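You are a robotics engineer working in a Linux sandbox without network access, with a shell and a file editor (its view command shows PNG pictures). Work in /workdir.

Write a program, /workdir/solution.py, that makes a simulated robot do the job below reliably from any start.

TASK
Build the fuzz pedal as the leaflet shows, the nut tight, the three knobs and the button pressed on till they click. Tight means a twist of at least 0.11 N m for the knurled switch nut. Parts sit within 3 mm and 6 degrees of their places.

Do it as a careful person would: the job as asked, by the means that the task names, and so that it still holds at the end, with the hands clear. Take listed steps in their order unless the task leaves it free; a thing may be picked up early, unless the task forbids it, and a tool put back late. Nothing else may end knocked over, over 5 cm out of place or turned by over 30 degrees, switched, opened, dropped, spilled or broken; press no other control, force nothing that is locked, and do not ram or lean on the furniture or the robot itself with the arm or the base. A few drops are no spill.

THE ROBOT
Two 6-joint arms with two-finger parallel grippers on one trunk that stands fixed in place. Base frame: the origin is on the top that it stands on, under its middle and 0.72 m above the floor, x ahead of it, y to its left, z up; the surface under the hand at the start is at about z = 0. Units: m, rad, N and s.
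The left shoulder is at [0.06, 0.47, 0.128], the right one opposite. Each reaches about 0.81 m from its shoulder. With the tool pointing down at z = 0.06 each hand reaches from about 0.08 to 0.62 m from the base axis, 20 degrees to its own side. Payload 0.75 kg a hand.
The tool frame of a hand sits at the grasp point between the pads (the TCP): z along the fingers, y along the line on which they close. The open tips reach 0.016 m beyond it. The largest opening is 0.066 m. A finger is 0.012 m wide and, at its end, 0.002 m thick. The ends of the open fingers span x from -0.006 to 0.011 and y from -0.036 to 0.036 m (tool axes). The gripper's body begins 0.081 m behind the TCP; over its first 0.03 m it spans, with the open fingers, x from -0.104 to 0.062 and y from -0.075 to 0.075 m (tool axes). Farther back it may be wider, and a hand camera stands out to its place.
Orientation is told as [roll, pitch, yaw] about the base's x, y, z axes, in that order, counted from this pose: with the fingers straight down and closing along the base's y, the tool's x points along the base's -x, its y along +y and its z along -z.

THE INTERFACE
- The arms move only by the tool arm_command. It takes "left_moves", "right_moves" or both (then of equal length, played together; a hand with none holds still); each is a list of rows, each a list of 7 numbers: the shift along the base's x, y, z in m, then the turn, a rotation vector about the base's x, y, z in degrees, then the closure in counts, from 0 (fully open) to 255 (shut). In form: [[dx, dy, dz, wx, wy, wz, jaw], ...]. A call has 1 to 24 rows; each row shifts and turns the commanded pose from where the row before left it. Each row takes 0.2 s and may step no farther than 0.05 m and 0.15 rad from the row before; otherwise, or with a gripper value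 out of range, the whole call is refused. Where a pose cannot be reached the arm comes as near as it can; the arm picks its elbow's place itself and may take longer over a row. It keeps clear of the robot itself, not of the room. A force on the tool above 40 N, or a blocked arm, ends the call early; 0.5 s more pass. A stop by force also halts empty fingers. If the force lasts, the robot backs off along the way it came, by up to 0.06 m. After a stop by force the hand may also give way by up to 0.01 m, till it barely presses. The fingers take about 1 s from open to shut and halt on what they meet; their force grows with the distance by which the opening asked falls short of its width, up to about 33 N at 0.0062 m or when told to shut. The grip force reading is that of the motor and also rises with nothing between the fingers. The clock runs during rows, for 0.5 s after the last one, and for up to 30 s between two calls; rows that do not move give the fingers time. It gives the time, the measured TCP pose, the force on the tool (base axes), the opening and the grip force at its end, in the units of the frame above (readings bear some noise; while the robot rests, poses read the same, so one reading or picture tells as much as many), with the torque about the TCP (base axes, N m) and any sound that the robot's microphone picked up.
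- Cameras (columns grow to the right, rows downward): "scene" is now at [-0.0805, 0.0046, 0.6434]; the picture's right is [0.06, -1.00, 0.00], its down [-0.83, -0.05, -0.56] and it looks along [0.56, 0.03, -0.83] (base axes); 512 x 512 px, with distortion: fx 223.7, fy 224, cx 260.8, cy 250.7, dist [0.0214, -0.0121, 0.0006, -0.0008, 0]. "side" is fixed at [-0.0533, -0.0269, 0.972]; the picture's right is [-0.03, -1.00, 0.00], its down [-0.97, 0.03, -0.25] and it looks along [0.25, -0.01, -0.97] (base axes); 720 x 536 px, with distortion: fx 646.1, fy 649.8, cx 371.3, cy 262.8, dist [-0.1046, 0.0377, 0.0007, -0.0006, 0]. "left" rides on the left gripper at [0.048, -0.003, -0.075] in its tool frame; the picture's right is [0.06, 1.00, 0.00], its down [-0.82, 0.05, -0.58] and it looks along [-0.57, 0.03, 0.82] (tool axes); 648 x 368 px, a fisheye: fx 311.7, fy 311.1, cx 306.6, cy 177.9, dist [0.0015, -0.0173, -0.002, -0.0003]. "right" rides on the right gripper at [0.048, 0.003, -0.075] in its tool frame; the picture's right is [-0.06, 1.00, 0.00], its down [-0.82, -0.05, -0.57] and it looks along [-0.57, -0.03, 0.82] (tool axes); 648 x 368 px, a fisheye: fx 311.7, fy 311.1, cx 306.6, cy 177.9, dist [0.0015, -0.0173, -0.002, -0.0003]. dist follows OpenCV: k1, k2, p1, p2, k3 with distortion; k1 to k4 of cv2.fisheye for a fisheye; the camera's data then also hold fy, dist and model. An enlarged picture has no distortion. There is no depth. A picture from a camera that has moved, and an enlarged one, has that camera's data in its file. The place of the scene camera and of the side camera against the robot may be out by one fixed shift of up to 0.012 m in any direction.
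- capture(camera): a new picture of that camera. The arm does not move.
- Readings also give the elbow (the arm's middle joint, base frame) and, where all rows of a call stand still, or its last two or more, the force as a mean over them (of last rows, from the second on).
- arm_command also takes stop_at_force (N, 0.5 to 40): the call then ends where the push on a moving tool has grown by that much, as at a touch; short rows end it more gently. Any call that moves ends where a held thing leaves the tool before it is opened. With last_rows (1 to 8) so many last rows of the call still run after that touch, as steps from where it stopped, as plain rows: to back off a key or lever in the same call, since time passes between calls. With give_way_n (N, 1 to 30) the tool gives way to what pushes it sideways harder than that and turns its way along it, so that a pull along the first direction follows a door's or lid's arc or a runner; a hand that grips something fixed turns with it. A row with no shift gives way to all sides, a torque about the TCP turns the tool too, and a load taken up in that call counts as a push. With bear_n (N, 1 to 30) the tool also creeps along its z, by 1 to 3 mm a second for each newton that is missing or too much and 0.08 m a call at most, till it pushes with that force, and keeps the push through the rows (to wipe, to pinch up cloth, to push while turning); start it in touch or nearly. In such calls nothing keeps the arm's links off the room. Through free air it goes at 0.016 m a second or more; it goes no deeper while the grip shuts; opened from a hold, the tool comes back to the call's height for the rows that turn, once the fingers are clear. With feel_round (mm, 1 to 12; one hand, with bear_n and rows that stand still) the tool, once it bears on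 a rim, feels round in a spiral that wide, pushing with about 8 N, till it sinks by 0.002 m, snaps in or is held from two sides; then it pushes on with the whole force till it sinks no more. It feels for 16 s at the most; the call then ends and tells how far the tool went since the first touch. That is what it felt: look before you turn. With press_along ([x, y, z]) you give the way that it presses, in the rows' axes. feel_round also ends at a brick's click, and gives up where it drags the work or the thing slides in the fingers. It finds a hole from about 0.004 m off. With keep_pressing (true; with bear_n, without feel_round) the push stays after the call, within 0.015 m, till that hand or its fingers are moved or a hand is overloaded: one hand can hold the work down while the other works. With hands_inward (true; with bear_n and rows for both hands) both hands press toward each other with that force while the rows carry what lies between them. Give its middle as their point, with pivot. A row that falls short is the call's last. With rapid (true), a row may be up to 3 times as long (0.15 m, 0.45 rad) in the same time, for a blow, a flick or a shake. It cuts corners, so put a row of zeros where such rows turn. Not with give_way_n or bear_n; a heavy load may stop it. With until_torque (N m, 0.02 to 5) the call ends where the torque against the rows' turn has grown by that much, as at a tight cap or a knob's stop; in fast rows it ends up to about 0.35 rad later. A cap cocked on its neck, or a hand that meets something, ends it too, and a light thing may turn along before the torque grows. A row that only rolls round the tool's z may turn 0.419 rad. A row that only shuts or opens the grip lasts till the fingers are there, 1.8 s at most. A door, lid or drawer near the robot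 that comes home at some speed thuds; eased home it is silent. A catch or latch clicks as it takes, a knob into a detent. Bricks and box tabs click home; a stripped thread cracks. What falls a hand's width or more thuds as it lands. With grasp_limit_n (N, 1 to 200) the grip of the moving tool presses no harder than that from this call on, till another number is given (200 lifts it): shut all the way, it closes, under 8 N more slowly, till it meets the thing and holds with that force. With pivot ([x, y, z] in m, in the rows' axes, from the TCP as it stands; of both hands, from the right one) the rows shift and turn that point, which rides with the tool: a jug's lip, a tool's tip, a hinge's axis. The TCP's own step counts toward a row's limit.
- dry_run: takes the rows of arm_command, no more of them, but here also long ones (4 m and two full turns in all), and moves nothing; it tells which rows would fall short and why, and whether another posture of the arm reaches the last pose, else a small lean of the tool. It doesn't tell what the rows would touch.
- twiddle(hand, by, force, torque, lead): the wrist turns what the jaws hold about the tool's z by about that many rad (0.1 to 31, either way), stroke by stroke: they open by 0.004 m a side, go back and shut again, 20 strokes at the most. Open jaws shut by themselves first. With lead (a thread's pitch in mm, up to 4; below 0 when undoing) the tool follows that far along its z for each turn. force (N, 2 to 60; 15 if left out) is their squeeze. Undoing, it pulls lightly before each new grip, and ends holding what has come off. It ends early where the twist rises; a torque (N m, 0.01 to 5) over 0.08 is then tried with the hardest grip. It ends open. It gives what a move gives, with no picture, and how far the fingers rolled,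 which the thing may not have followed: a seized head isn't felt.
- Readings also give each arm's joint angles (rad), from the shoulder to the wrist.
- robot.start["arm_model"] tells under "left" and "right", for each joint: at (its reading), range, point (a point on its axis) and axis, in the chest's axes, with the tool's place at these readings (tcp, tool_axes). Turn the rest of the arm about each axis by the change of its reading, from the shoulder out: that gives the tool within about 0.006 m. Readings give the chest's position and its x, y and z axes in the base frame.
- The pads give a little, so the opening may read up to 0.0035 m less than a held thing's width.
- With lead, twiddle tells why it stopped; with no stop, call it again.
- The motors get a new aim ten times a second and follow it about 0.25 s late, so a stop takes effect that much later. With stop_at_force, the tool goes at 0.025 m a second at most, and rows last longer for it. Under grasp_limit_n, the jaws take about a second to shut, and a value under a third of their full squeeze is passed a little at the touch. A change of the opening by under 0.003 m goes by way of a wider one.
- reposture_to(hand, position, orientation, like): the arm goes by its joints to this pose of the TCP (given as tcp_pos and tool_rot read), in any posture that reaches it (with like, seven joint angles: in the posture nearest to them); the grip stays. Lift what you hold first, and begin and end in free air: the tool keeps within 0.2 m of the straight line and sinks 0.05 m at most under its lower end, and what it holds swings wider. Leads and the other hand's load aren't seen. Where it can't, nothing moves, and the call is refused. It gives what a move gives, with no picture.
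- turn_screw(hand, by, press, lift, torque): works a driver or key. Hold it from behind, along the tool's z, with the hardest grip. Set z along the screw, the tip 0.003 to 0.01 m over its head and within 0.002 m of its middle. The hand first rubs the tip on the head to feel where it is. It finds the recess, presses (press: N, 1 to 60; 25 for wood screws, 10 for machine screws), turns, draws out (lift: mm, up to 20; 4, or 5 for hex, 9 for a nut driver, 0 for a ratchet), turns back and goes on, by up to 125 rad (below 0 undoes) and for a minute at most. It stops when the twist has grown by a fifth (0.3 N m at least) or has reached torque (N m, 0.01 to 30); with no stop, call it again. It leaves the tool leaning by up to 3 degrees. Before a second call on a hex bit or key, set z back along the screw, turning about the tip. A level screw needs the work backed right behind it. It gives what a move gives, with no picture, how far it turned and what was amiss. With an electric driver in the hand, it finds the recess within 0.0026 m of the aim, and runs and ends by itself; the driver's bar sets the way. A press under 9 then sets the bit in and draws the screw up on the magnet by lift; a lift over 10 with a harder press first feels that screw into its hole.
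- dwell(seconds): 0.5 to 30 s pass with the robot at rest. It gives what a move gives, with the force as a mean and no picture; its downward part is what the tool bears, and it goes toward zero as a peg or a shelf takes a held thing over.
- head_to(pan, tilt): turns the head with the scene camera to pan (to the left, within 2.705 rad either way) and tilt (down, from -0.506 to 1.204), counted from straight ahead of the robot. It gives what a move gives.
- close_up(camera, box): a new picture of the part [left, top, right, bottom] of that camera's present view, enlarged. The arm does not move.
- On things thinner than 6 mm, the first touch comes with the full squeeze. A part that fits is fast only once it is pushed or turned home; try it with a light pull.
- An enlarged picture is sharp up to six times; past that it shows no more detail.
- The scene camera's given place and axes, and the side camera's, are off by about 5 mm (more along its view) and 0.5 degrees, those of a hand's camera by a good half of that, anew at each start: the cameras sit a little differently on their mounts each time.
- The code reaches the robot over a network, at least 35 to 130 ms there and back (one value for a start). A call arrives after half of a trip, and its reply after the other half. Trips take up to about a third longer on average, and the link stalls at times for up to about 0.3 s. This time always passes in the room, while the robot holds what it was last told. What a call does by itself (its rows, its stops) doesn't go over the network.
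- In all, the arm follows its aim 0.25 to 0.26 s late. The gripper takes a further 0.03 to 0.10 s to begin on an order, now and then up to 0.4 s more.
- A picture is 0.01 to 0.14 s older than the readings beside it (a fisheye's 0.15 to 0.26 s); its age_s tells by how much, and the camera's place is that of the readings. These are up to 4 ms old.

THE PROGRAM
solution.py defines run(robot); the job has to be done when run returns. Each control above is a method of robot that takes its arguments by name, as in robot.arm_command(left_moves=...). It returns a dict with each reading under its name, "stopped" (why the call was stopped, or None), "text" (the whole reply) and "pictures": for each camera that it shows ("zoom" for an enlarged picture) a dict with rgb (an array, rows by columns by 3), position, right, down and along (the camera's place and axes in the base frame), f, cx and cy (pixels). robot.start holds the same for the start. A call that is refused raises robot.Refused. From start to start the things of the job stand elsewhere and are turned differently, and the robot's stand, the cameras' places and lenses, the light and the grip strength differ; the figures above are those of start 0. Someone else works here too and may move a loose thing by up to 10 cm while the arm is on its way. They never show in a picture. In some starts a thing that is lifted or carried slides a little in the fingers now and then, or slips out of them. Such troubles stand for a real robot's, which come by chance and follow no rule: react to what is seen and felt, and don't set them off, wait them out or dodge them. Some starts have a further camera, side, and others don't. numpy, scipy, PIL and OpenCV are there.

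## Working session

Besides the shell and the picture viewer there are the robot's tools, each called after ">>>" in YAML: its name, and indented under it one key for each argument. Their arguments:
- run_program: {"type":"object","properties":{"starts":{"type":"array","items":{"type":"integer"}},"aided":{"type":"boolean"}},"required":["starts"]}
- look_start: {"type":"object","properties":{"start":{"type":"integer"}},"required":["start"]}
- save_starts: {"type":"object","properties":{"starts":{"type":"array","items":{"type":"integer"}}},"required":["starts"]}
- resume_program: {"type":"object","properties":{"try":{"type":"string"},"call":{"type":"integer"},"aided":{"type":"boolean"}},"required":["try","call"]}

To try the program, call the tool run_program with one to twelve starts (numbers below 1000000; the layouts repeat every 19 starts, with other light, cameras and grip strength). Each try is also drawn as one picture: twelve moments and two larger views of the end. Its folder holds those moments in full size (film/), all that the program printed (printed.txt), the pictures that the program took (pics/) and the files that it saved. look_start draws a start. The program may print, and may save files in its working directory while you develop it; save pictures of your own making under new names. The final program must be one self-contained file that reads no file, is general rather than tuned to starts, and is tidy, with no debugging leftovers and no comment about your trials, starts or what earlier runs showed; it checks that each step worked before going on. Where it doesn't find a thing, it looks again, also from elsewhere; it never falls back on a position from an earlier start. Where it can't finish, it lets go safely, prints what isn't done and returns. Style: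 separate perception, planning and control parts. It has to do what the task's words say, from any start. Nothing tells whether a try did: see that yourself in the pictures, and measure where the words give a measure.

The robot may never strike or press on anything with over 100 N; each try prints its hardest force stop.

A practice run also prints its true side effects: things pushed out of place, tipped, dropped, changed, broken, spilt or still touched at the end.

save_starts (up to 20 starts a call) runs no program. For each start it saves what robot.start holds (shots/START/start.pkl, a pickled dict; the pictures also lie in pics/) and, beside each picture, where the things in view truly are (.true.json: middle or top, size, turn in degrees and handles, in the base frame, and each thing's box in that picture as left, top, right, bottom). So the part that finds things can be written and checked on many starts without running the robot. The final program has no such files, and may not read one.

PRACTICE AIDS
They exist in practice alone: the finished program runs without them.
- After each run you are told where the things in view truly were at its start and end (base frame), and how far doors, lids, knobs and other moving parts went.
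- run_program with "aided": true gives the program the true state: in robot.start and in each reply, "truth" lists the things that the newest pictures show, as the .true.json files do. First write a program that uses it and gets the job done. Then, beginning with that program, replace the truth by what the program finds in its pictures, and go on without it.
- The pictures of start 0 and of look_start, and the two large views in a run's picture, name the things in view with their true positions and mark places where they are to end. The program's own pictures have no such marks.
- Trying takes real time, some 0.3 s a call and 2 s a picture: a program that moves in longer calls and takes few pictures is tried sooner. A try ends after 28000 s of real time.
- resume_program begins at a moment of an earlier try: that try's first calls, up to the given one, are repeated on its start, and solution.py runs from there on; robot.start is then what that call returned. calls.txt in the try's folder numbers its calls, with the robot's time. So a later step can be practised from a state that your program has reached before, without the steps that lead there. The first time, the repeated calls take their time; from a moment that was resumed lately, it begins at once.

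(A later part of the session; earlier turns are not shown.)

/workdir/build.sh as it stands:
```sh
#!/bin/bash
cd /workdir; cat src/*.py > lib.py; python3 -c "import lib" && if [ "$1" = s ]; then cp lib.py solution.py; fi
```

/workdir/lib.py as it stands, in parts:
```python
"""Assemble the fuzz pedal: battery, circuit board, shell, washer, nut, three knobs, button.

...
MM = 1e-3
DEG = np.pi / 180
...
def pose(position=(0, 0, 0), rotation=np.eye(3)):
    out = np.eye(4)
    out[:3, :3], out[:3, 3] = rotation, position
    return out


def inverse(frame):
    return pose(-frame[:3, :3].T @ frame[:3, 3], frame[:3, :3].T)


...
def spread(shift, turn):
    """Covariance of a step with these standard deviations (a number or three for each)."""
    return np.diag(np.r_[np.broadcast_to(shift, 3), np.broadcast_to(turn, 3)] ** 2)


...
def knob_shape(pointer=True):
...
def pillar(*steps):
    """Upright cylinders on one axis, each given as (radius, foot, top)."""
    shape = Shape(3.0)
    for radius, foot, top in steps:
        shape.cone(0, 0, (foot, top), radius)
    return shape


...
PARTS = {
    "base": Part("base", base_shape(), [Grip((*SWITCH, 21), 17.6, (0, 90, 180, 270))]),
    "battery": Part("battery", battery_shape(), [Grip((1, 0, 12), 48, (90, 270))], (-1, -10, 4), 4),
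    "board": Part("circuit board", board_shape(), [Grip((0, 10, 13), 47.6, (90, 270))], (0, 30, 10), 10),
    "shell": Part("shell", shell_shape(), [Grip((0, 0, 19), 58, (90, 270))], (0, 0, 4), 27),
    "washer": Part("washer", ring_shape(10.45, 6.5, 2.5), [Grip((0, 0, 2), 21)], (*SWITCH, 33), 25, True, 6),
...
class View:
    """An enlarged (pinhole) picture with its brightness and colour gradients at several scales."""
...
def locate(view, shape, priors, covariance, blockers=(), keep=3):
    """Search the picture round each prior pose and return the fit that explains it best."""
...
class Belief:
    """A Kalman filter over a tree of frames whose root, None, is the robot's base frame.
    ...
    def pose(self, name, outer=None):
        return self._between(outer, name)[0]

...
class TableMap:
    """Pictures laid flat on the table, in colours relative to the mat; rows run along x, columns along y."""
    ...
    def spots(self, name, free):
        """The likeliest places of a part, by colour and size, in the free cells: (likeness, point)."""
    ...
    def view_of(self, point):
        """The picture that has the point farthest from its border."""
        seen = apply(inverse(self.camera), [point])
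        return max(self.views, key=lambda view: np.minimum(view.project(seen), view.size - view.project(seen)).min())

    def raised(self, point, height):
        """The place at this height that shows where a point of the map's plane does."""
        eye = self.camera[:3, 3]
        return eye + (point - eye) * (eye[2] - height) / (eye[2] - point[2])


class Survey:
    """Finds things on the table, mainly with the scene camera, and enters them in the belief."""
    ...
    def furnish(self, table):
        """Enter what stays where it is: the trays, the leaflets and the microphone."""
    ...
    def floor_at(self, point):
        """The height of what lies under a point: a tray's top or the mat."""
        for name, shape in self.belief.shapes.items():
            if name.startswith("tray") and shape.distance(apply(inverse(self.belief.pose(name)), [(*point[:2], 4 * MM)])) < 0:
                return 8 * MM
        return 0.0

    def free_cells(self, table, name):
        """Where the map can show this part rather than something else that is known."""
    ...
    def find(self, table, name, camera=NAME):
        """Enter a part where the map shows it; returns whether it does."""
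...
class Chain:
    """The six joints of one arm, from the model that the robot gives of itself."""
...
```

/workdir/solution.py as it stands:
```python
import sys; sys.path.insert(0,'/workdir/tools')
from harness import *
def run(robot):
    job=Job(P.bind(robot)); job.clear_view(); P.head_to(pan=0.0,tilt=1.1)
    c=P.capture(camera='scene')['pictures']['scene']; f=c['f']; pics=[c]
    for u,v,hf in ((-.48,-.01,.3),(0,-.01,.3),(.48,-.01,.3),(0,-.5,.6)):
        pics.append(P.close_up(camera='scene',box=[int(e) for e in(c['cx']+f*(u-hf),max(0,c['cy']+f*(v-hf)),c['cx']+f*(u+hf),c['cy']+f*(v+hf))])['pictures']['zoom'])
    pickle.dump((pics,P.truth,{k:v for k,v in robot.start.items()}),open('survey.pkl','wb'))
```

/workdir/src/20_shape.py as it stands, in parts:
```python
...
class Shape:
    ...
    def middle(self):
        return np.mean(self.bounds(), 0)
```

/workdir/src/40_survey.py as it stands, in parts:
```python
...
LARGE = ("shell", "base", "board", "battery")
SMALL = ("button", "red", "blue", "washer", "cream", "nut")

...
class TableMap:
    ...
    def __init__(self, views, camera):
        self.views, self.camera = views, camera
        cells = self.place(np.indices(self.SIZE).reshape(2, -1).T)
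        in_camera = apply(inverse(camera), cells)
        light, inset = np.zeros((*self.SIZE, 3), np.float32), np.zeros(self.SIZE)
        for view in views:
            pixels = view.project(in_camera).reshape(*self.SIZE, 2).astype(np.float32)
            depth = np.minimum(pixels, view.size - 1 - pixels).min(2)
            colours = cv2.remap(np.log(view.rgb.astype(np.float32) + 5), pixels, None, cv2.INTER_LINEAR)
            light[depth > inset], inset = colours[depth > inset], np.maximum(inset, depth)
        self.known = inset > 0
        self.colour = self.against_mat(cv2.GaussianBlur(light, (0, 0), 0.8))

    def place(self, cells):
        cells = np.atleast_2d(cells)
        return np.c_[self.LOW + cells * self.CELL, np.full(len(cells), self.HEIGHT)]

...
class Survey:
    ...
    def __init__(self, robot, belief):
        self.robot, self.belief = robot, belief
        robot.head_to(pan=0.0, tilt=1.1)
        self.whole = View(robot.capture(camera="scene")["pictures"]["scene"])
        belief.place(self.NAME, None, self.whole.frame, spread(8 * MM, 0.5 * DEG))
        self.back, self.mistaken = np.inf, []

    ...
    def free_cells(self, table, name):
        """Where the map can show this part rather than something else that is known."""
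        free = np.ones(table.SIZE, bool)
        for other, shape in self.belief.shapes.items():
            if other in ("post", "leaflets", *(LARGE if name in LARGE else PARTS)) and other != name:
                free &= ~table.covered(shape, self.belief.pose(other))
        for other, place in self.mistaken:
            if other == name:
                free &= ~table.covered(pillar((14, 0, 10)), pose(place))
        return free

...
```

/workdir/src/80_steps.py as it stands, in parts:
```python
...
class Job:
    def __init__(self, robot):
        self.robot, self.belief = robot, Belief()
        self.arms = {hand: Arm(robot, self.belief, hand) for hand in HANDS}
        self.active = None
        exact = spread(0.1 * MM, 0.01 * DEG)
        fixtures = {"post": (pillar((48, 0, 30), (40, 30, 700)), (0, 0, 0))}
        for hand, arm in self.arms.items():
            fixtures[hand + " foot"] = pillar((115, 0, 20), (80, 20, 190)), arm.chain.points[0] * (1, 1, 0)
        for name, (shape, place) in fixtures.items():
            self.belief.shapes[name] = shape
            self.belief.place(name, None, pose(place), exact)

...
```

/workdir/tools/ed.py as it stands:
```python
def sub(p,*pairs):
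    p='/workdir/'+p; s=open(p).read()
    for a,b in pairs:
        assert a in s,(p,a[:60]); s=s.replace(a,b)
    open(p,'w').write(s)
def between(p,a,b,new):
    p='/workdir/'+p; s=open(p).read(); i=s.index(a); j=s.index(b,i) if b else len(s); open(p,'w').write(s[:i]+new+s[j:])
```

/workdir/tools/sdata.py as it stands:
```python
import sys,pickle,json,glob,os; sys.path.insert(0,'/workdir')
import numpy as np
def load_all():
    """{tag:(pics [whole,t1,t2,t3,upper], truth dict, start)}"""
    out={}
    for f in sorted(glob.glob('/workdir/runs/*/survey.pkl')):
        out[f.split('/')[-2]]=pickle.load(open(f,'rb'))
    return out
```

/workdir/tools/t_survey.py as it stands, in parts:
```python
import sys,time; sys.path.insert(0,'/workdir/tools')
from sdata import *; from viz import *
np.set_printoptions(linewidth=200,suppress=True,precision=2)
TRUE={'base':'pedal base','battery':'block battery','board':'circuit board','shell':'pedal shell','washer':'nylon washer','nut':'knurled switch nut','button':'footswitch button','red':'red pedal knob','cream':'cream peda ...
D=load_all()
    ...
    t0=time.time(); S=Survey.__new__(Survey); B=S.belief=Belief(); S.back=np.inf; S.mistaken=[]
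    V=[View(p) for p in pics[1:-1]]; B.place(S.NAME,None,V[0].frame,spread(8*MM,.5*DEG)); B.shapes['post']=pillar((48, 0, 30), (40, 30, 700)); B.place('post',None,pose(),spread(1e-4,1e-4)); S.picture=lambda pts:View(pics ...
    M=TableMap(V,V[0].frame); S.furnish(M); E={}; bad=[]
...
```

```bash
cd /workdir && python3 - <<'E'
import sys; sys.path.insert(0,'tools')
from ed import *
sub('src/40_survey.py',('np.float32) + 5), pixels','np.float32) + 10), pixels'),
('''            if other in ("post", "leaflets", *(LARGE if name in LARGE else PARTS)) and other != name:''','''            if other in (*FEET, "leaflets", *(LARGE if name in LARGE else PARTS)) and other != name:'''),
('''SMALL = ("button"''','''FEET = ("left foot", "right foot", "post's foot")
SMALL = ("button"'''),
('''        belief.place(self.NAME, None, self.whole.frame, spread(8 * MM, 0.5 * DEG))
''','''        belief.place(self.NAME, None, self.whole.frame, spread(8 * MM, 0.5 * DEG))
'''))
sub('src/80_steps.py',('''{"post": (pillar((48, 0, 30), (40, 30, 700)), (0, 0, 0))}''','''{"post": (pillar((40, 30, 700)), (0, 0, 0)), "post's foot": (pillar((48, 0, 30)), (0, 0, 0))}'''))
sub('tools/t_survey.py',("B.shapes['post']=pillar((48, 0, 30), (40, 30, 700)); B.place('post',None,pose(),spread(1e-4,1e-4));","[(B.shapes.__setitem__(n,s),B.place(n,None,pose(p),spread(1e-4,1e-4))) for n,s,p in ((FEET[2],pillar((48,0,30)),(0,0,0)),(FEET[0],pillar((115,0,20),(80,20,190)),(.06,.47,0)),(FEET[1],pillar((115,0,20),(80,20,190)),(.06,-.47,0)))];"))
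E
./build.sh && python3 tools/t_survey.py; python3 -c "
import sys; sys.path.insert(0,'tools')
from sdata import *; from lib import *
st=list(load_all().values())[0][2]; print(Chain(st,'left').points[:2])"
```

```text
021_start10 5s off [-1. -2.] back 8 mic [ 6. -1.] [[181, 200], [172, 131]] ['red [ 2. -6.]', 'cream [ 6. -5.]']
021_start11 4s off [-6. -7.] back 4 mic [-1.  1.] [[130, 171], [202, 182]] ['battery yaw 176 tilt 28/0', 'shell [-0.  9.]', 'battery [6. 3.]']
021_start12 4s off [ 4. -2.] back 3 mic [ 1. -1.] [[168, 128], [179, 199]] []
021_start13 3s off [23.  9.] back 9 mic [ 6. -6.] [[169, 130], [181, 198]] ['red [-6. -3.]']
021_start14 4s off [ -3. -10.] back 5 mic [ 6. -0.] [[131, 172], [181, 201]] ['cream [ 1. -7.]']
021_start15 4s off [8. 4.] back 5 mic [-1.  1.] [[170, 130], [202, 181]] ['board yaw 102 tilt 23/18', 'shell [1. 6.]', 'board [-3. -5.]']
021_start16 3s off [ 6. -9.] back 4 mic [3. 1.] [[170, 130], [198, 180]] []
021_start17 4s off [  2. -13.] back 2 mic [ 9. -1.] [[171, 130], [179, 199]] ['blue [ 4. -8.]']
021_start4 3s off [13. -7.] back 6 mic [ 3. -0.] [[199, 180], [130, 170]] ['cream [ 7. -6.]', 'nut [-184.  166.]']
021_start5 3s off [10.  2.] back 7 mic [7. 1.] [[132, 173], [183, 204]] ['board [-8.  9.]', 'battery [-6.  8.]', 'blue [ 5. -7.]', 'nut [ 4. -9.]']
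021_start6 4s off [ 6. -9.] back 7 mic [ 7. -6.] [[181, 201], [170, 130]] ['red [-7. -1.]']
021_start9 3s off [ 2. -1.] back 3 mic [ 3. -2.] [[169, 128], [201, 180]] []
[[0.06   0.47   0.0801]
 [0.06   0.47   0.1281]]
```

```bash
cd /workdir && cat > /tmp/t.py <<'E'
import sys,time; sys.path.insert(0,'/workdir/tools')
from sdata import *; from viz import *
np.set_printoptions(linewidth=200,suppress=True,precision=2)
TRUE={'base':'pedal base','battery':'block battery','board':'circuit board','shell':'pedal shell','washer':'nylon washer','nut':'knurled switch nut','button':'footswitch button','red':'red pedal knob','cream':'cream pedal knob','blue':'blue pedal knob'}
D=load_all()
for k,(pics,T,st) in D.items():
    S=Survey.__new__(Survey); B=S.belief=Belief(); S.back=np.inf; S.mistaken=[]
    V=[View(p) for p in pics[1:-1]]; B.place(S.NAME,None,V[0].frame,spread(8*MM,.5*DEG)); S.picture=lambda pts:View(pics[-1])
    [(B.shapes.__setitem__(n,s),B.place(n,None,pose(p),spread(1e-4,1e-4))) for n,s,p in ((FEET[2],pillar((48,0,30)),(0,0,0)),(FEET[0],pillar((115,0,20),(80,20,190)),(.06,.47,0)),(FEET[1],pillar((115,0,20),(80,20,190)),(.06,-.47,0)))]
    M=TableMap(V,V[0].frame); S.furnish(M); out=[]
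    for n in LARGE+SMALL:
        if n in ('washer','nut','cream'):
            o=[]
            for s,p in M.spots(n,S.free_cells(M,n)):
                shape=knob_shape(False) if n in SHAFTS else PARTS[n].shape; h=S.floor_at(p)*(2 if n=='washer' else 1)
                pl=M.raised(p,h+1.3*shape.middle()[2])*(1,1,0)+h*EZ; v=M.view_of(p)
                f=locate(v,shape,[inverse(M.camera)@pose(pl)],spread(2*MM,np.array([6,6,1])*DEG),keep=1)
                ok=np.hypot(*(pl[:2]-T[TRUE[n]]['centre'][:2]))<.035
                o.append(f"{'*' if ok else ''}{s:.2f}/{f.score:.2f}")
            out.append(n+' '+' '.join(o))
        S.find(M,n)
    print(k[4:],' | '.join(out))
E
python3 /tmp/t.py
```

```text
start10 washer 0.72/0.95 *0.70/0.92 0.24/0.47 0.10/0.26 | cream *0.25/0.65 0.16/0.42 0.12/0.08 0.11/0.25 | nut *0.44/0.92 0.17/0.26 0.15/0.23 0.14/0.22
start11 washer *0.30/0.94 0.20/0.43 | cream *0.23/0.73 0.14/0.17 0.11/0.25 0.11/0.20 | nut *0.84/0.86 0.14/0.19 0.14/0.23 0.13/0.18
start12 washer *0.78/0.95 0.11/0.16 0.08/0.26 | cream *0.89/0.74 0.12/0.26 0.08/0.07 | nut *0.89/0.80 0.25/0.15 0.20/0.10 0.14/0.28
start13 washer *0.82/0.94 0.15/0.16 0.14/0.43 0.13/0.19 | cream *0.82/0.76 0.16/0.16 0.10/0.09 0.09/0.09 | nut *0.67/0.84 0.35/0.18 0.35/0.18 0.33/0.13
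start14 washer *0.81/0.96 | cream *0.84/0.67 0.13/0.19 0.11/0.26 0.10/0.09 | nut *0.68/0.84 0.23/0.13 0.13/0.18 0.13/0.19
start15 washer *0.34/0.53 0.25/0.41 0.09/0.10 | cream *0.85/0.90 0.10/0.09 0.10/0.29 0.09/0.24 | nut *0.58/0.84 0.26/0.17 0.25/0.30 0.24/0.16
start16 washer *0.64/0.93 0.27/0.41 | cream *0.77/0.71 0.13/0.26 0.12/0.08 0.12/0.09 | nut *0.83/0.85 0.26/0.15 0.24/0.35 0.16/0.22
start17 washer *0.86/0.95 0.10/0.15 | cream *0.88/0.71 0.14/0.17 0.12/0.57 0.10/0.09 | nut *0.90/0.86 0.13/0.29 0.13/0.20 0.13/0.17
start4 washer *0.81/0.93 0.13/0.18 0.11/0.16 0.10/0.16 | cream *0.80/0.72 0.14/0.26 0.13/0.09 0.12/0.10 | nut 0.36/0.32 *0.32/0.69 0.30/0.19 0.30/0.17
start5 washer *0.80/0.95 0.12/0.39 0.09/0.22 | cream *0.87/0.65 0.12/0.10 0.11/0.12 0.11/0.09 | nut *0.86/0.69 0.26/0.16 0.14/0.31 0.14/0.63
start6 washer *0.80/0.94 0.09/0.16 0.09/0.89 0.09/0.18 | cream *0.83/0.79 0.17/0.28 0.12/0.20 0.11/0.08 | nut *0.75/0.90 0.16/0.22 0.14/0.56 0.13/0.19
start9 washer *0.83/0.93 0.11/0.80 0.09/0.17 | cream *0.88/0.70 0.13/0.08 0.11/0.24 0.10/0.09 | nut *0.54/0.74 0.19/0.16 0.19/0.27 0.18/0.16
```

```bash
cd /workdir && ls runs/020_start7 runs/010_start7 | head -40; ls *.py; sed -n 1,200p runs/020_start7/log.txt | cut -c1-200 | tail -48
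```

```text
runs/010_start7:
calls.txt
cp_battery.pkl
cp_battery_held.pkl
cp_battery_lined.pkl
cp_board.pkl
cp_board_held.pkl
cp_board_lined.pkl
cp_shell.pkl
cp_shell_held.pkl
cp_shell_lined.pkl
cp_start.pkl
film
film.png
log.txt
ov
pics
printed.txt
solution.py

runs/020_start7:
calls.txt
cp_red.pkl
cp_red_lined.pkl
cp_tight.pkl
film
film.png
log.txt
ov
pics
printed.txt
solution.py
lib.py
solution.py
[344]    fit red 0.86 105 chi 0 f1750 innov [ 0.5  0.6  0.2 -0.4 -0.5 -0.2] sd [1.1 1.4 1.1 3.  3.  3. ] 0.2s
[345]    fit red 0.86 104 chi 0 f1752 innov [-0.   0.  -0.1  0.  -0.  -0. ] sd [0.2 0.1 0.3 0.3 0.2 0.5] 0.1s
[345] pointer (np.float64(0.02162469440445593), np.float64(1.1045506106955663))
[346] t=405  l 20 [-68.1 -74.9  24.6]  p [150.4  46.3  91.4] F [-1.5, 8.3, 0.0] Tz -0.02 w 15.9 33.0  
[347]    fit red 0.77 94 chi 15 f1752 innov [-0.  -0.  -0.1 -0.2  0.3 -2.4] sd [0.2 0.1 0.3 0.3 0.2 0.5] 0.1s
[348]    fit shell 0.81 178 chi 11 f540 innov [ 0.4 -0.5 -0.7 -0.4  1.   0.2] sd [1.8 1.5 0.9 0.3 0.3 0.4] 0.1s
[349]    fit board 0.89 17 chi 23 f1502 innov [-0.3  0.8  0.1  0.  -0.1  1.7] sd [0.3 0.3 0.6 0.3 0.3 0.2] 0.1s
[350] t=408  l 5 [  1.9  -2.7 -21.4]  p [151.8  40.   74.4] F [0.3, -2.1, 5.4] Tz -0.07 w 15.9 32.9  
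[351]    fit red 0.79 96 chi 6 f1752 innov [-0.  -0.  -0.1 -0.1  0.1 -1.4] sd [0.1 0.1 0.2 0.2 0.2 0.3] 0.1s
[352]    fit shell 0.93 146 chi 2 f524 innov [-0.6 -0.9 -0.2 -0.1 -0.1 -0.3] sd [1.3 1.  0.8 0.2 0.3 0.3] 0.1s
[353]    fit board 0.87 16 chi 12 f1443 innov [-0.5  0.5 -0.1 -0.   0.1  1.1] sd [0.3 0.3 0.5 0.2 0.2 0.2] 0.1s
[354] t=409  l 2 [ 0.6  2.7 -4.8]  p [151.6  42.8  68.7] F [-0.3, -3.3, 3.9] Tz -0.03 w 15.9 33.0  
[355] t=410  l 2 [ 1.2 -1.6  3.3]  p [152.3  43.4  68.3] F [-2.5, 8.7, -1.2] Tz 0.0 w 15.9 33.3  
[355] lined up [ 1.8  0.7 12.   0.3 -0.3 -0.8]
[355] == checkpoint red_lined
[356] t=411  l 2 [-0.2  0.9 -6.9]  p [152.9  41.9  66. ] F [0.2, -1.4, 4.6] Tz -0.01 w 15.9 32.8  
[357] t=412  l 2 [-1.9  2.2 -0.4]  p [152.2  44.9  64.2] F [0.0, 4.4, 1.7] Tz 0.06 w 15.9 32.7  
[357] step [ 3.2  0.8  7.9  0.4 -0.7 -1. ]
[358] t=413  l 2 [ 0.1 -1.8 -2.6]  p [152.2  43.3  62.2] F [-0.3, 1.0, 5.0] Tz -0.04 w 15.9 32.8  
[358] step [ 1.4  0.5  5.8  0.1 -0.4 -1.2]
[359] t=414  l 2 [ 1.4  0.6 -7.5]  p [152.4  42.9  57.2] F [0.0, -0.8, 9.5] Tz -0.03 w 15.9 32.9  heard: snap
[359] step [ 0.9  0.2  0.8  0.   0.  -1.2]
[360]    fit shell 0.88 139 chi 1 f507 innov [-0.6 -0.8 -0.3 -0.   0.3 -0.3] sd [1.6 1.3 0.8 0.2 0.3 1. ] 0.2s
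[361]    fit board 0.84 16 chi 5 f1358 innov [-0.3  0.6  0.2 -0.2 -0.1  0.2] sd [0.3 0.3 0.5 0.2 0.2 0.2] 0.1s
[362]    fit red 0.86 104 chi 1 f1752 innov [-0.   0.  -0.1  0.  -0.2 -2.3] sd [0.7 0.7 0.7 2.  2.  2. ] 0.2s
[362] down [ 1.4  0.6  0.3  0.1 -0.3 -3.3] (array([-1. ,  0.2,  1. ,  0. ,  0. , -2. ]), 0, [0.035, 0.051])
[363] t=417  l 10 [0. 0. 0.] {'bear_n': 6} p [152.5  42.7  57.1] F [0.0, -2.5, 10.6] Tz 0.04 w 15.9 33.1  
[364]    fit shell 0.89 109 chi 1 f513 innov [-0.1 -0.7 -0.3 -0.1  0.1 -0.1] sd [1.2 1.1 0.5 0.2 0.2 1. ] 0.1s
[365]    fit board 0.86 17 chi 3 f1359 innov [-0.3  0.5  0.1 -0.1 -0.1  0.3] sd [0.3 0.3 0.4 0.2 0.2 0.2] 0.1s
[366]    fit red 0.86 103 chi 0 f1752 innov [-0.   0.  -0.   0.  -0.1 -0.2] sd [0.7 0.7 0.8 2.  2.  2.1] 0.2s
[366] pressed [ 1.3  0.7  0.4  0.1 -0.3 -3.6] (array([-1. ,  0.2,  1. ,  0. ,  0. , -2. ]), 0, [0.035, 0.051])
[367] t=420  l 10 [0. 0. 0.] {'bear_n': 12} p [152.6  42.1  56.9] F [-0.2, 1.5, 14.4] Tz 0.02 w 15.9 32.8  
[368]    fit shell 0.88 109 chi 1 f510 innov [-0.3 -0.6 -0.3 -0.  -0.  -0.1] sd [1.3 1.1 0.5 0.2 0.2 1. ] 0.1s
[369]    fit board 0.87 17 chi 5 f1359 innov [-0.5  0.3  0.1 -0.2 -0.2  0.5] sd [0.3 0.3 0.4 0.2 0.2 0.2] 0.1s
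[370]    fit red 0.86 105 chi 0 f1752 innov [ 0.1 -0.   0.1 -0.  -0.7 -0.1] sd [0.7 0.7 0.8 2.  2.  2.1] 0.1s
[370] pressed [ 1.2  0.7  0.3 -0.  -0.7 -3.9] (array([-2. ,  0.1,  1. ,  0. ,  0. , -2. ]), 1, [0.035, 0.051])
[371] t=424  l 10 [0. 0. 0.] {'bear_n': 20} p [152.7  40.6  56.3] F [-1.8, 5.4, 23.7] Tz 0.01 w 15.9 33.1  
[372]    fit shell 0.88 134 chi 4 f505 innov [-1.  -0.3 -0.6  0.1  0.6  0. ] sd [1.4 1.2 0.5 0.2 0.2 1. ] 0.1s
[373]    fit board 0.84 17 chi 8 f1218 innov [-0.4  0.1 -0.1 -0.1 -0.4  0.9] sd [0.3 0.3 0.4 0.2 0.2 0.2] 0.1s
[374]    fit red 0.86 106 chi 2 f1750 innov [ 0.5 -0.   0.8  0.2 -1.1 -0.5] sd [0.7 0.7 0.8 2.  2.  2.1] 0.1s
[374] pressed [ 1.2  0.5  0.2 -0.1 -1.3 -4.8] (array([-1.9, -0.9,  1. ,  0. ,  0. , -3. ]), 1, [0.035, 0.051])
[375] t=426  l 1 [0. 0. 0.]  p [152.7  40.6  56.4] F [-1.9, 2.3, -1.3] Tz -0.01 w 22.7 0.2  
[376] t=428  l 6 [ 0.9 -3.7 60. ]  p [152.6  42.   90.4] F [0.4, -1.3, -8.2] Tz -0.01 w 22.7 0.1  
[377]    fit shell 0.86 170 chi 1 f535 innov [-1.3 -0.8 -0.  -0.2  0.3 -0.2] sd [1.8 1.3 0.9 0.2 0.3 1. ] 0.1s
[378]    fit board 0.80 14 chi 5 f1480 innov [-0.2  0.3 -0.5  0.   0.1  0.7] sd [0.3 0.3 0.5 0.2 0.2 0.2] 0.1s
[379]    fit red 0.83 119 chi 0 f1665 innov [ 0.1  0.2 -0.2  0.1  1.3 -0.5] sd [1.3 1.3 1.4 2.8 2.8 2.9] 0.1s
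[379] released [ 1.1  0.6  0.4  0.2  0.1 -5.1] (array([-0.9, -0.8,  1. ,  0. ,  0. , -3. ]), 0, [0.035, 0.051])
[379] == checkpoint red
```

```bash
cd /workdir && cat runs/010_start7/solution.py | head -60; echo ------; cat runs/020_start7/solution.py; echo -----; cat runs/018_start7/solution.py; echo ----; cat runs/017_start7/solution.py
```

```text
import sys; sys.path.insert(0,'/workdir/tools')
from harness import *
def insert(job,name):
    arm,grasp=job.pick(name,job.goals_for(name)); checkpoint(job,name+'_held',(arm.hand,grasp))
    job.line_up(arm,grasp); log('lined up',rel(job,name)); checkpoint(job,name+'_lined',(arm.hand,grasp))
    arm.glide(job.holding_at(arm,job.seat(arm,grasp),-0.002),0.02,still=1); log('down',rel(job,name))
    job.belief.loosen('base',spread(np.array([1,1,0])*MM,np.array([0,0,1])*DEG)); job.belief.loosen(name,spread(.7*MM,2*DEG))
    arm.camera.look(name,*job.landmarks()); log('looked',rel(job,name),true_rel(name))
    job.release(arm,'base'); arm.camera.look(name,*job.landmarks()); log('released',rel(job,name),true_rel(name)); calib(job)
    checkpoint(job,name)
def run(robot):
    job=Job(P.bind(robot)); fake_survey(job); job.lies_flat('base')
    for h in HANDS:
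        arm=job.arms[h]; job.park(arm)
    for h in HANDS:
        arm=job.use(h); arm.travel(ready_pose(h,.22,.1,.12)); log('fingers',arm.camera.find_fingers()); arm.camera.look('base')
    fake_survey(job,['base']); job.lies_flat('base'); checkpoint(job,'start')
    for name in('battery','board','shell'): insert(job,name)
------
import sys; sys.path.insert(0,'/workdir/tools')
from harness import *
def relook(job,arm,name,tag):
    job.belief.loosen('base',spread(np.array([1,1,0])*MM,np.array([0,0,1])*DEG)); job.belief.loosen(name,spread(.7*MM,2*DEG))
    arm.camera.look(*job.landmarks(name),name); log(tag,rel(job,name),true_rel(name))
def run(robot):
    P.bind(robot); job,hand=restore('019_start7','near'); B=job.belief; arm=job.arms[hand]; P.n=328
    arm.note(robot.start); arm.aim=arm.angles.copy(); arm.opening=30
    arm.glide(shifted(arm.tool,.05*EZ),still=1)
    B.loosen('base',spread(np.array([4,4,0])*MM,np.array([0,0,5])*DEG)); arm.camera.look('shell','switch','nut'); log('nut',rel(job,'nut'),true_rel('nut'))
    checkpoint(job,'tight')
    name='red'
    arm,grasp=job.pick(name,job.goals_for(name))
    v=arm.camera.snap(name); f=arm.camera.fit(v,name); log('pointer',pointer_turn(v,f.seen))
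    job.line_up(arm,grasp); log('lined up',rel(job,name)); checkpoint(job,'red_lined',(arm.hand,grasp))
    for z in(.009,.005,.001):
        arm.settle(job.holding_at(arm,job.seat(arm,grasp),z),.7*MM,2*MM,tries=2); log('step',rel(job,name))
    relook(job,arm,name,'down')
    for F in (6,12,20):
        arm.send([],still=10,bear_n=F); relook(job,arm,name,'pressed')
    job.release(arm,'base',0.04); relook(job,arm,name,'released'); checkpoint(job,name)
-----
import sys; sys.path.insert(0,'/workdir/tools')
from harness import *
def run(robot):
    P.bind(robot); job,hand=restore('016_start7','near'); B=job.belief; arm=job.arms[hand]; P.n=284
    arm.note(robot.start); arm.aim=arm.angles.copy(); arm.opening=0
    def show(n=1):
        T=[P.dwell(seconds=0.5)[hand+'_torque'][2] for _ in range(n)]
        P.capture(camera=hand); g=lambda n:P.truth[TRUE[n]]['yaw']
        log('   nut',g('nut'),'shell',g('shell'),'base',g('base'),'rel',g('nut')-g('base'),'q6',round(arm.angles[5]/DEG,1),arm.reply[hand+'_torque'][2],T)
    show()
    y0=P.truth['pedal shell']['yaw']
    for k in range(16):
        arm.roll(0.1,0.025,bear_n=22,keep_pressing=True); show()
        if abs(P.truth['pedal shell']['yaw']-y0)>25: break
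    arm.set_jaws(30); show()
----
import sys; sys.path.insert(0,'/workdir/tools')
from harness import *
def run(robot):
    P.bind(robot); job,hand=restore('016_start7','near'); B=job.belief; arm=job.arms[hand]
    def show(n=3):
        T=[P.dwell(seconds=0.5)[hand+'_torque'][2] for _ in range(n)]
        P.capture(camera=hand)
        log('   nut',P.truth['knurled switch nut']['yaw'],P.truth['knurled switch nut']['foot_top_z'],'shell',P.truth['pedal shell']['yaw'],'q6',round(arm.angles[5],4),arm.reply[hand+'_torque'][2],T)
    arm.set_jaws(0,grasp_limit_n=200); show()
    arm.send([],still=8,bear_n=12,keep_pressing=True); show()
    y0=P.truth['pedal shell']['yaw']
    arm.roll(0.9,0.04,bear_n=12,keep_pressing=True,until_torque=0.15); show(4)
    for k in range(8):
        arm.roll(0.03,0.03,still=2,bear_n=12,keep_pressing=True); show()
        if abs(P.truth['pedal shell']['yaw']-y0)>25: break
    arm.set_jaws(30); show()
```

```bash
cd /workdir && cat runs/016_start7/solution.py; echo -----; cat runs/019_start7/solution.py; grep -v fit runs/019_start7/log.txt | cut -c1-190 | head -50
```

```text
import sys; sys.path.insert(0,'/workdir/tools')
from harness import *
def run(robot):
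    P.bind(robot); job,hand=restore('015_start7','near'); B=job.belief; arm=job.arms[hand]; P.n=271
    arm.aim[5]-=5.5; arm.note(robot.start); arm.opening=30
    arm.roll(-5.5,still=1)
    arm.set_jaws(0,grasp_limit_n=15)
    checkpoint(job,'near',hand)
    P.capture(camera=hand)
    y0=P.truth['pedal shell']['yaw']
    for k in range(22):
        arm.roll(0.2,0.1,still=2)
        T=[P.dwell(seconds=0.5)[hand+'_torque'][2] for _ in range(2)]
        P.capture(camera=hand)
        log('   nut',P.truth['knurled switch nut']['yaw'],P.truth['knurled switch nut']['foot_top_z'],'shell',P.truth['pedal shell']['yaw'],'lag',round((arm.aim-arm.angles)[5],4),arm.reply[hand+'_torque'][2],T)
        if abs(P.truth['pedal shell']['yaw']-y0)>25: break
    arm.set_jaws(30)
-----
import sys; sys.path.insert(0,'/workdir/tools')
from harness import *
def run(robot):
    P.bind(robot); job,hand=restore('015_start7','near'); B=job.belief; arm=job.arms[hand]; P.n=271
    arm.aim[5]-=5.5; arm.note(robot.start); arm.opening=30
    arm.roll(-5.5,still=1)
    B.loosen('base',spread(np.array([2,2,0])*MM,np.array([0,0,4])*DEG)); B.loosen('nut',spread(np.array([.3,.3,1])*MM,1*DEG)); arm.camera.look('shell','nut')
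    p=apply(B.pose('base'),np.array([*SWITCH,0])*MM); p[2]=B.pose('nut')[2,3]+0.003+0.016
    T=pose(p,rot(yaw_of(arm.tool@pose(rotation=DOWN))*EZ)@DOWN)
    arm.settle(T,0.7*MM,0.7*MM,1*DEG,tries=8); log('miss',mmdeg(arm.miss(T)))
    def show(n=0):
        T=[P.dwell(seconds=0.5)[hand+'_torque'][2] for _ in range(n)]
        P.capture(camera=hand); g=lambda n:P.truth[TRUE[n]]['yaw']
        log('   nut',g('nut'),'shell',g('shell'),'base',g('base'),'rel',g('nut')-g('base'),'q6',round(arm.angles[5]/DEG,1),'tip',round((arm.tool[2,3]-.016-B.pose('nut')[2,3])*1000,1),arm.reply[hand+'_torque'][2],T)
    arm.set_jaws(0,grasp_limit_n=200); show(); checkpoint(job,'near',hand)
    arm.send([],still=8,bear_n=14,keep_pressing=True); show()
    y0=P.truth['pedal shell']['yaw']
    for k in range(24):
        arm.roll(0.1,0.025,bear_n=14,keep_pressing=True); show()
        if abs(P.truth['pedal shell']['yaw']-y0)>25: break
    arm.set_jaws(30); show()
[272] t=342  l 15 [ 0.1 -0.  -0. ]  p [232.2  57.1  54.7] F [3.9, -11.3, -0.5] Tz -0.07 w 30.5 0.1  
[275] t=345  l 2 [1.3 3.1 4.5]  p [232.4  59.5  56. ] F [5.9, -15.1, -1.8] Tz 0.06 w 30.5 0.1  
[275] miss [-0.2  0.4  0.6 -0.2 -0.3 -0.1]
[276] t=346  l 1 [0. 0. 0.] {'grasp_limit_n': 200} p [232.2  59.9  56.2] F [6.8, -14.9, 0.0] Tz -0.01 w 19.7 32.7  
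[277]    nut 172.0 shell 88.0 base 86.0 rel 86.0 q6 155.8 tip 2.6 -0.01 []
[277] == checkpoint near
[278] t=348  l 8 [0. 0. 0.] {'bear_n': 14, 'keep_pressing': True} p [232.3  57.7  53.5] F [0.5, -0.2, 17.8] Tz 0.0 w 18.8 32.9  
[279]    nut 161.0 shell 88.0 base 86.0 rel 75.0 q6 155.9 tip -0.1 0.0 []
[280] t=349  l 4 [ 0. -0.  0.] {'bear_n': 14, 'keep_pressing': True} p [232.4  57.5  53.5] F [-2.2, 4.2, 17.4] Tz 0.14 w 18.8 32.8  
[281]    nut 157.0 shell 88.0 base 86.0 rel 71.0 q6 151.2 tip -0.1 0.14 []
[282] t=351  l 4 [ 0. -0.  0.] {'bear_n': 14, 'keep_pressing': True} p [232.6  57.2  53.4] F [-1.7, 4.3, 19.9] Tz 0.19 w 18.8 32.9  
[283]    nut 151.0 shell 88.0 base 86.0 rel 65.0 q6 145.4 tip -0.2 0.19 []
[284] t=352  l 4 [ 0. -0.  0.] {'bear_n': 14, 'keep_pressing': True} p [232.5  57.1  53.4] F [-1.7, 4.1, 17.2] Tz 0.23 w 18.8 33.3  
[285]    nut 146.0 shell 88.0 base 86.0 rel 60.0 q6 139.9 tip -0.2 0.23 []
[286] t=354  l 4 [ 0. -0.  0.] {'bear_n': 14, 'keep_pressing': True} p [232.5  56.9  53.4] F [-0.5, -1.0, 17.4] Tz 0.21 w 18.8 33.2  
[287]    nut 140.0 shell 88.0 base 85.0 rel 55.0 q6 134.4 tip -0.2 0.21 []
[288] t=355  l 4 [ 0. -0.  0.] {'bear_n': 14, 'keep_pressing': True} p [232.6  56.6  53.5] F [-0.9, -0.8, 17.2] Tz 0.17 w 18.8 33.1  
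[289]    nut 135.0 shell 87.0 base 85.0 rel 50.0 q6 128.6 tip -0.1 0.17 []
[290] t=356  l 4 [ 0. -0.  0.] {'bear_n': 14, 'keep_pressing': True} p [232.7  56.4  53.6] F [-0.2, -1.6, 18.4] Tz 0.29 w 18.8 33.8  
[291]    nut 130.0 shell 87.0 base 85.0 rel 45.0 q6 123.4 tip 0.0 0.29 []
[292] t=358  l 4 [ 0. -0.  0.] {'bear_n': 14, 'keep_pressing': True} p [232.7  56.1  53.6] F [-1.3, 0.0, 20.9] Tz 0.25 w 19.0 32.7  
[293]    nut 125.0 shell 87.0 base 85.0 rel 40.0 q6 117.5 tip 0.0 0.25 []
[294] t=359  l 4 [ 0. -0.  0.] {'bear_n': 14, 'keep_pressing': True} p [232.7  56.   53.6] F [-2.5, 2.9, 16.9] Tz 0.31 w 19.0 32.9  
[295]    nut 119.0 shell 87.0 base 85.0 rel 34.0 q6 112.2 tip 0.0 0.31 []
[296] t=361  l 4 [ 0. -0.  0.] {'bear_n': 14, 'keep_pressing': True} p [232.7  55.9  53.7] F [-2.6, 3.2, 15.8] Tz 0.33 w 19.0 32.8  
[297]    nut 113.0 shell 87.0 base 85.0 rel 28.0 q6 106.4 tip 0.1 0.33 []
[298] t=362  l 4 [ 0. -0.  0.] {'bear_n': 14, 'keep_pressing': True} p [232.6  55.7  53.6] F [-1.8, 1.9, 17.3] Tz 0.35 w 19.0 33.2  
[299]    nut 108.0 shell 87.0 base 85.0 rel 23.0 q6 100.9 tip -0.0 0.35 []
[300] t=364  l 4 [ 0. -0.  0.] {'bear_n': 14, 'keep_pressing': True} p [232.6  55.5  53.6] F [-0.9, 2.3, 16.1] Tz 0.38 w 19.0 33.0  
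[301]    nut 103.0 shell 86.0 base 85.0 rel 18.0 q6 95.4 tip -0.0 0.38 []
[302] t=365  l 4 [ 0. -0.  0.] {'bear_n': 14, 'keep_pressing': True} p [232.5  55.4  53.6] F [-1.8, 2.3, 16.2] Tz 0.41 w 19.0 32.9  
[303]    nut 97.0 shell 86.0 base 85.0 rel 12.0 q6 89.7 tip -0.0 0.41 []
[304] t=366  l 4 [-0. -0.  0.] {'bear_n': 14, 'keep_pressing': True} p [232.5  55.3  53.6] F [-4.8, 6.6, 14.7] Tz 0.24 w 19.0 33.3  
[305]    nut 91.0 shell 86.0 base 84.0 rel 7.0 q6 83.3 tip -0.0 0.24 []
[306] t=368  l 4 [-0. -0.  0.] {'bear_n': 14, 'keep_pressing': True} p [232.5  55.2  53.6] F [-2.6, 2.4, 16.2] Tz 0.39 w 19.0 32.7  
[307]    nut 86.0 shell 86.0 base 84.0 rel 2.0 q6 78.1 tip -0.1 0.39 []
[308] t=369  l 4 [-0. -0.  0.] {'bear_n': 14, 'keep_pressing': True} p [232.5  55.   53.8] F [-2.0, 2.5, 18.6] Tz 0.38 w 19.0 33.0  
[309]    nut 80.0 shell 86.0 base 84.0 rel -4.0 q6 72.5 tip 0.1 0.38 []
[310] t=371  l 4 [-0. -0.  0.] {'bear_n': 14, 'keep_pressing': True} p [232.5  54.9  53.7] F [-0.1, -2.9, 18.0] Tz 0.43 w 19.0 33.1  
[311]    nut 74.0 shell 86.0 base 84.0 rel -10.0 q6 66.8 tip 0.0 0.43 []
[312] t=372  l 4 [-0. -0.  0.] {'bear_n': 14, 'keep_pressing': True} p [232.4  54.8  53.7] F [0.5, -3.0, 18.3] Tz 0.46 w 19.0 33.0  
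[313]    nut 69.0 shell 85.0 base 84.0 rel -15.0 q6 61.2 tip 0.0 0.46 []
[314] t=373  l 4 [-0. -0.  0.] {'bear_n': 14, 'keep_pressing': True} p [232.3  54.8  53.7] F [-1.5, -3.9, 16.5] Tz 0.48 w 19.0 32.7  
[315]    nut 65.0 shell 85.0 base 84.0 rel -19.0 q6 56.0 tip 0.0 0.48 []
[316] t=375  l 4 [-0. -0.  0.] {'bear_n': 14, 'keep_pressing': True} p [232.1  54.8  53.7] F [-0.3, -2.8, 15.6] Tz 0.53 w 19.0 33.6  
[317]    nut 60.0 shell 85.0 base 84.0 rel -24.0 q6 50.3 tip -0.0 0.53 []
[318] t=376  l 4 [-0. -0.  0.] {'bear_n': 14, 'keep_pressing': True} p [232.1  54.8  53.7] F [-0.7, -2.6, 15.5] Tz 0.42 w 19.1 32.9  
[319]    nut 55.0 shell 85.0 base 83.0 rel -28.0 q6 44.2 tip -0.0 0.42 []
[320] t=378  l 4 [-0. -0.  0.] {'bear_n': 14, 'keep_pressing': True} p [232.1  54.8  53.6] F [-0.7, -1.6, 19.4] Tz 0.43 w 19.1 33.1  
[321]    nut 49.0 shell 84.0 base 83.0 rel -34.0 q6 38.4 tip -0.1 0.43 []
```

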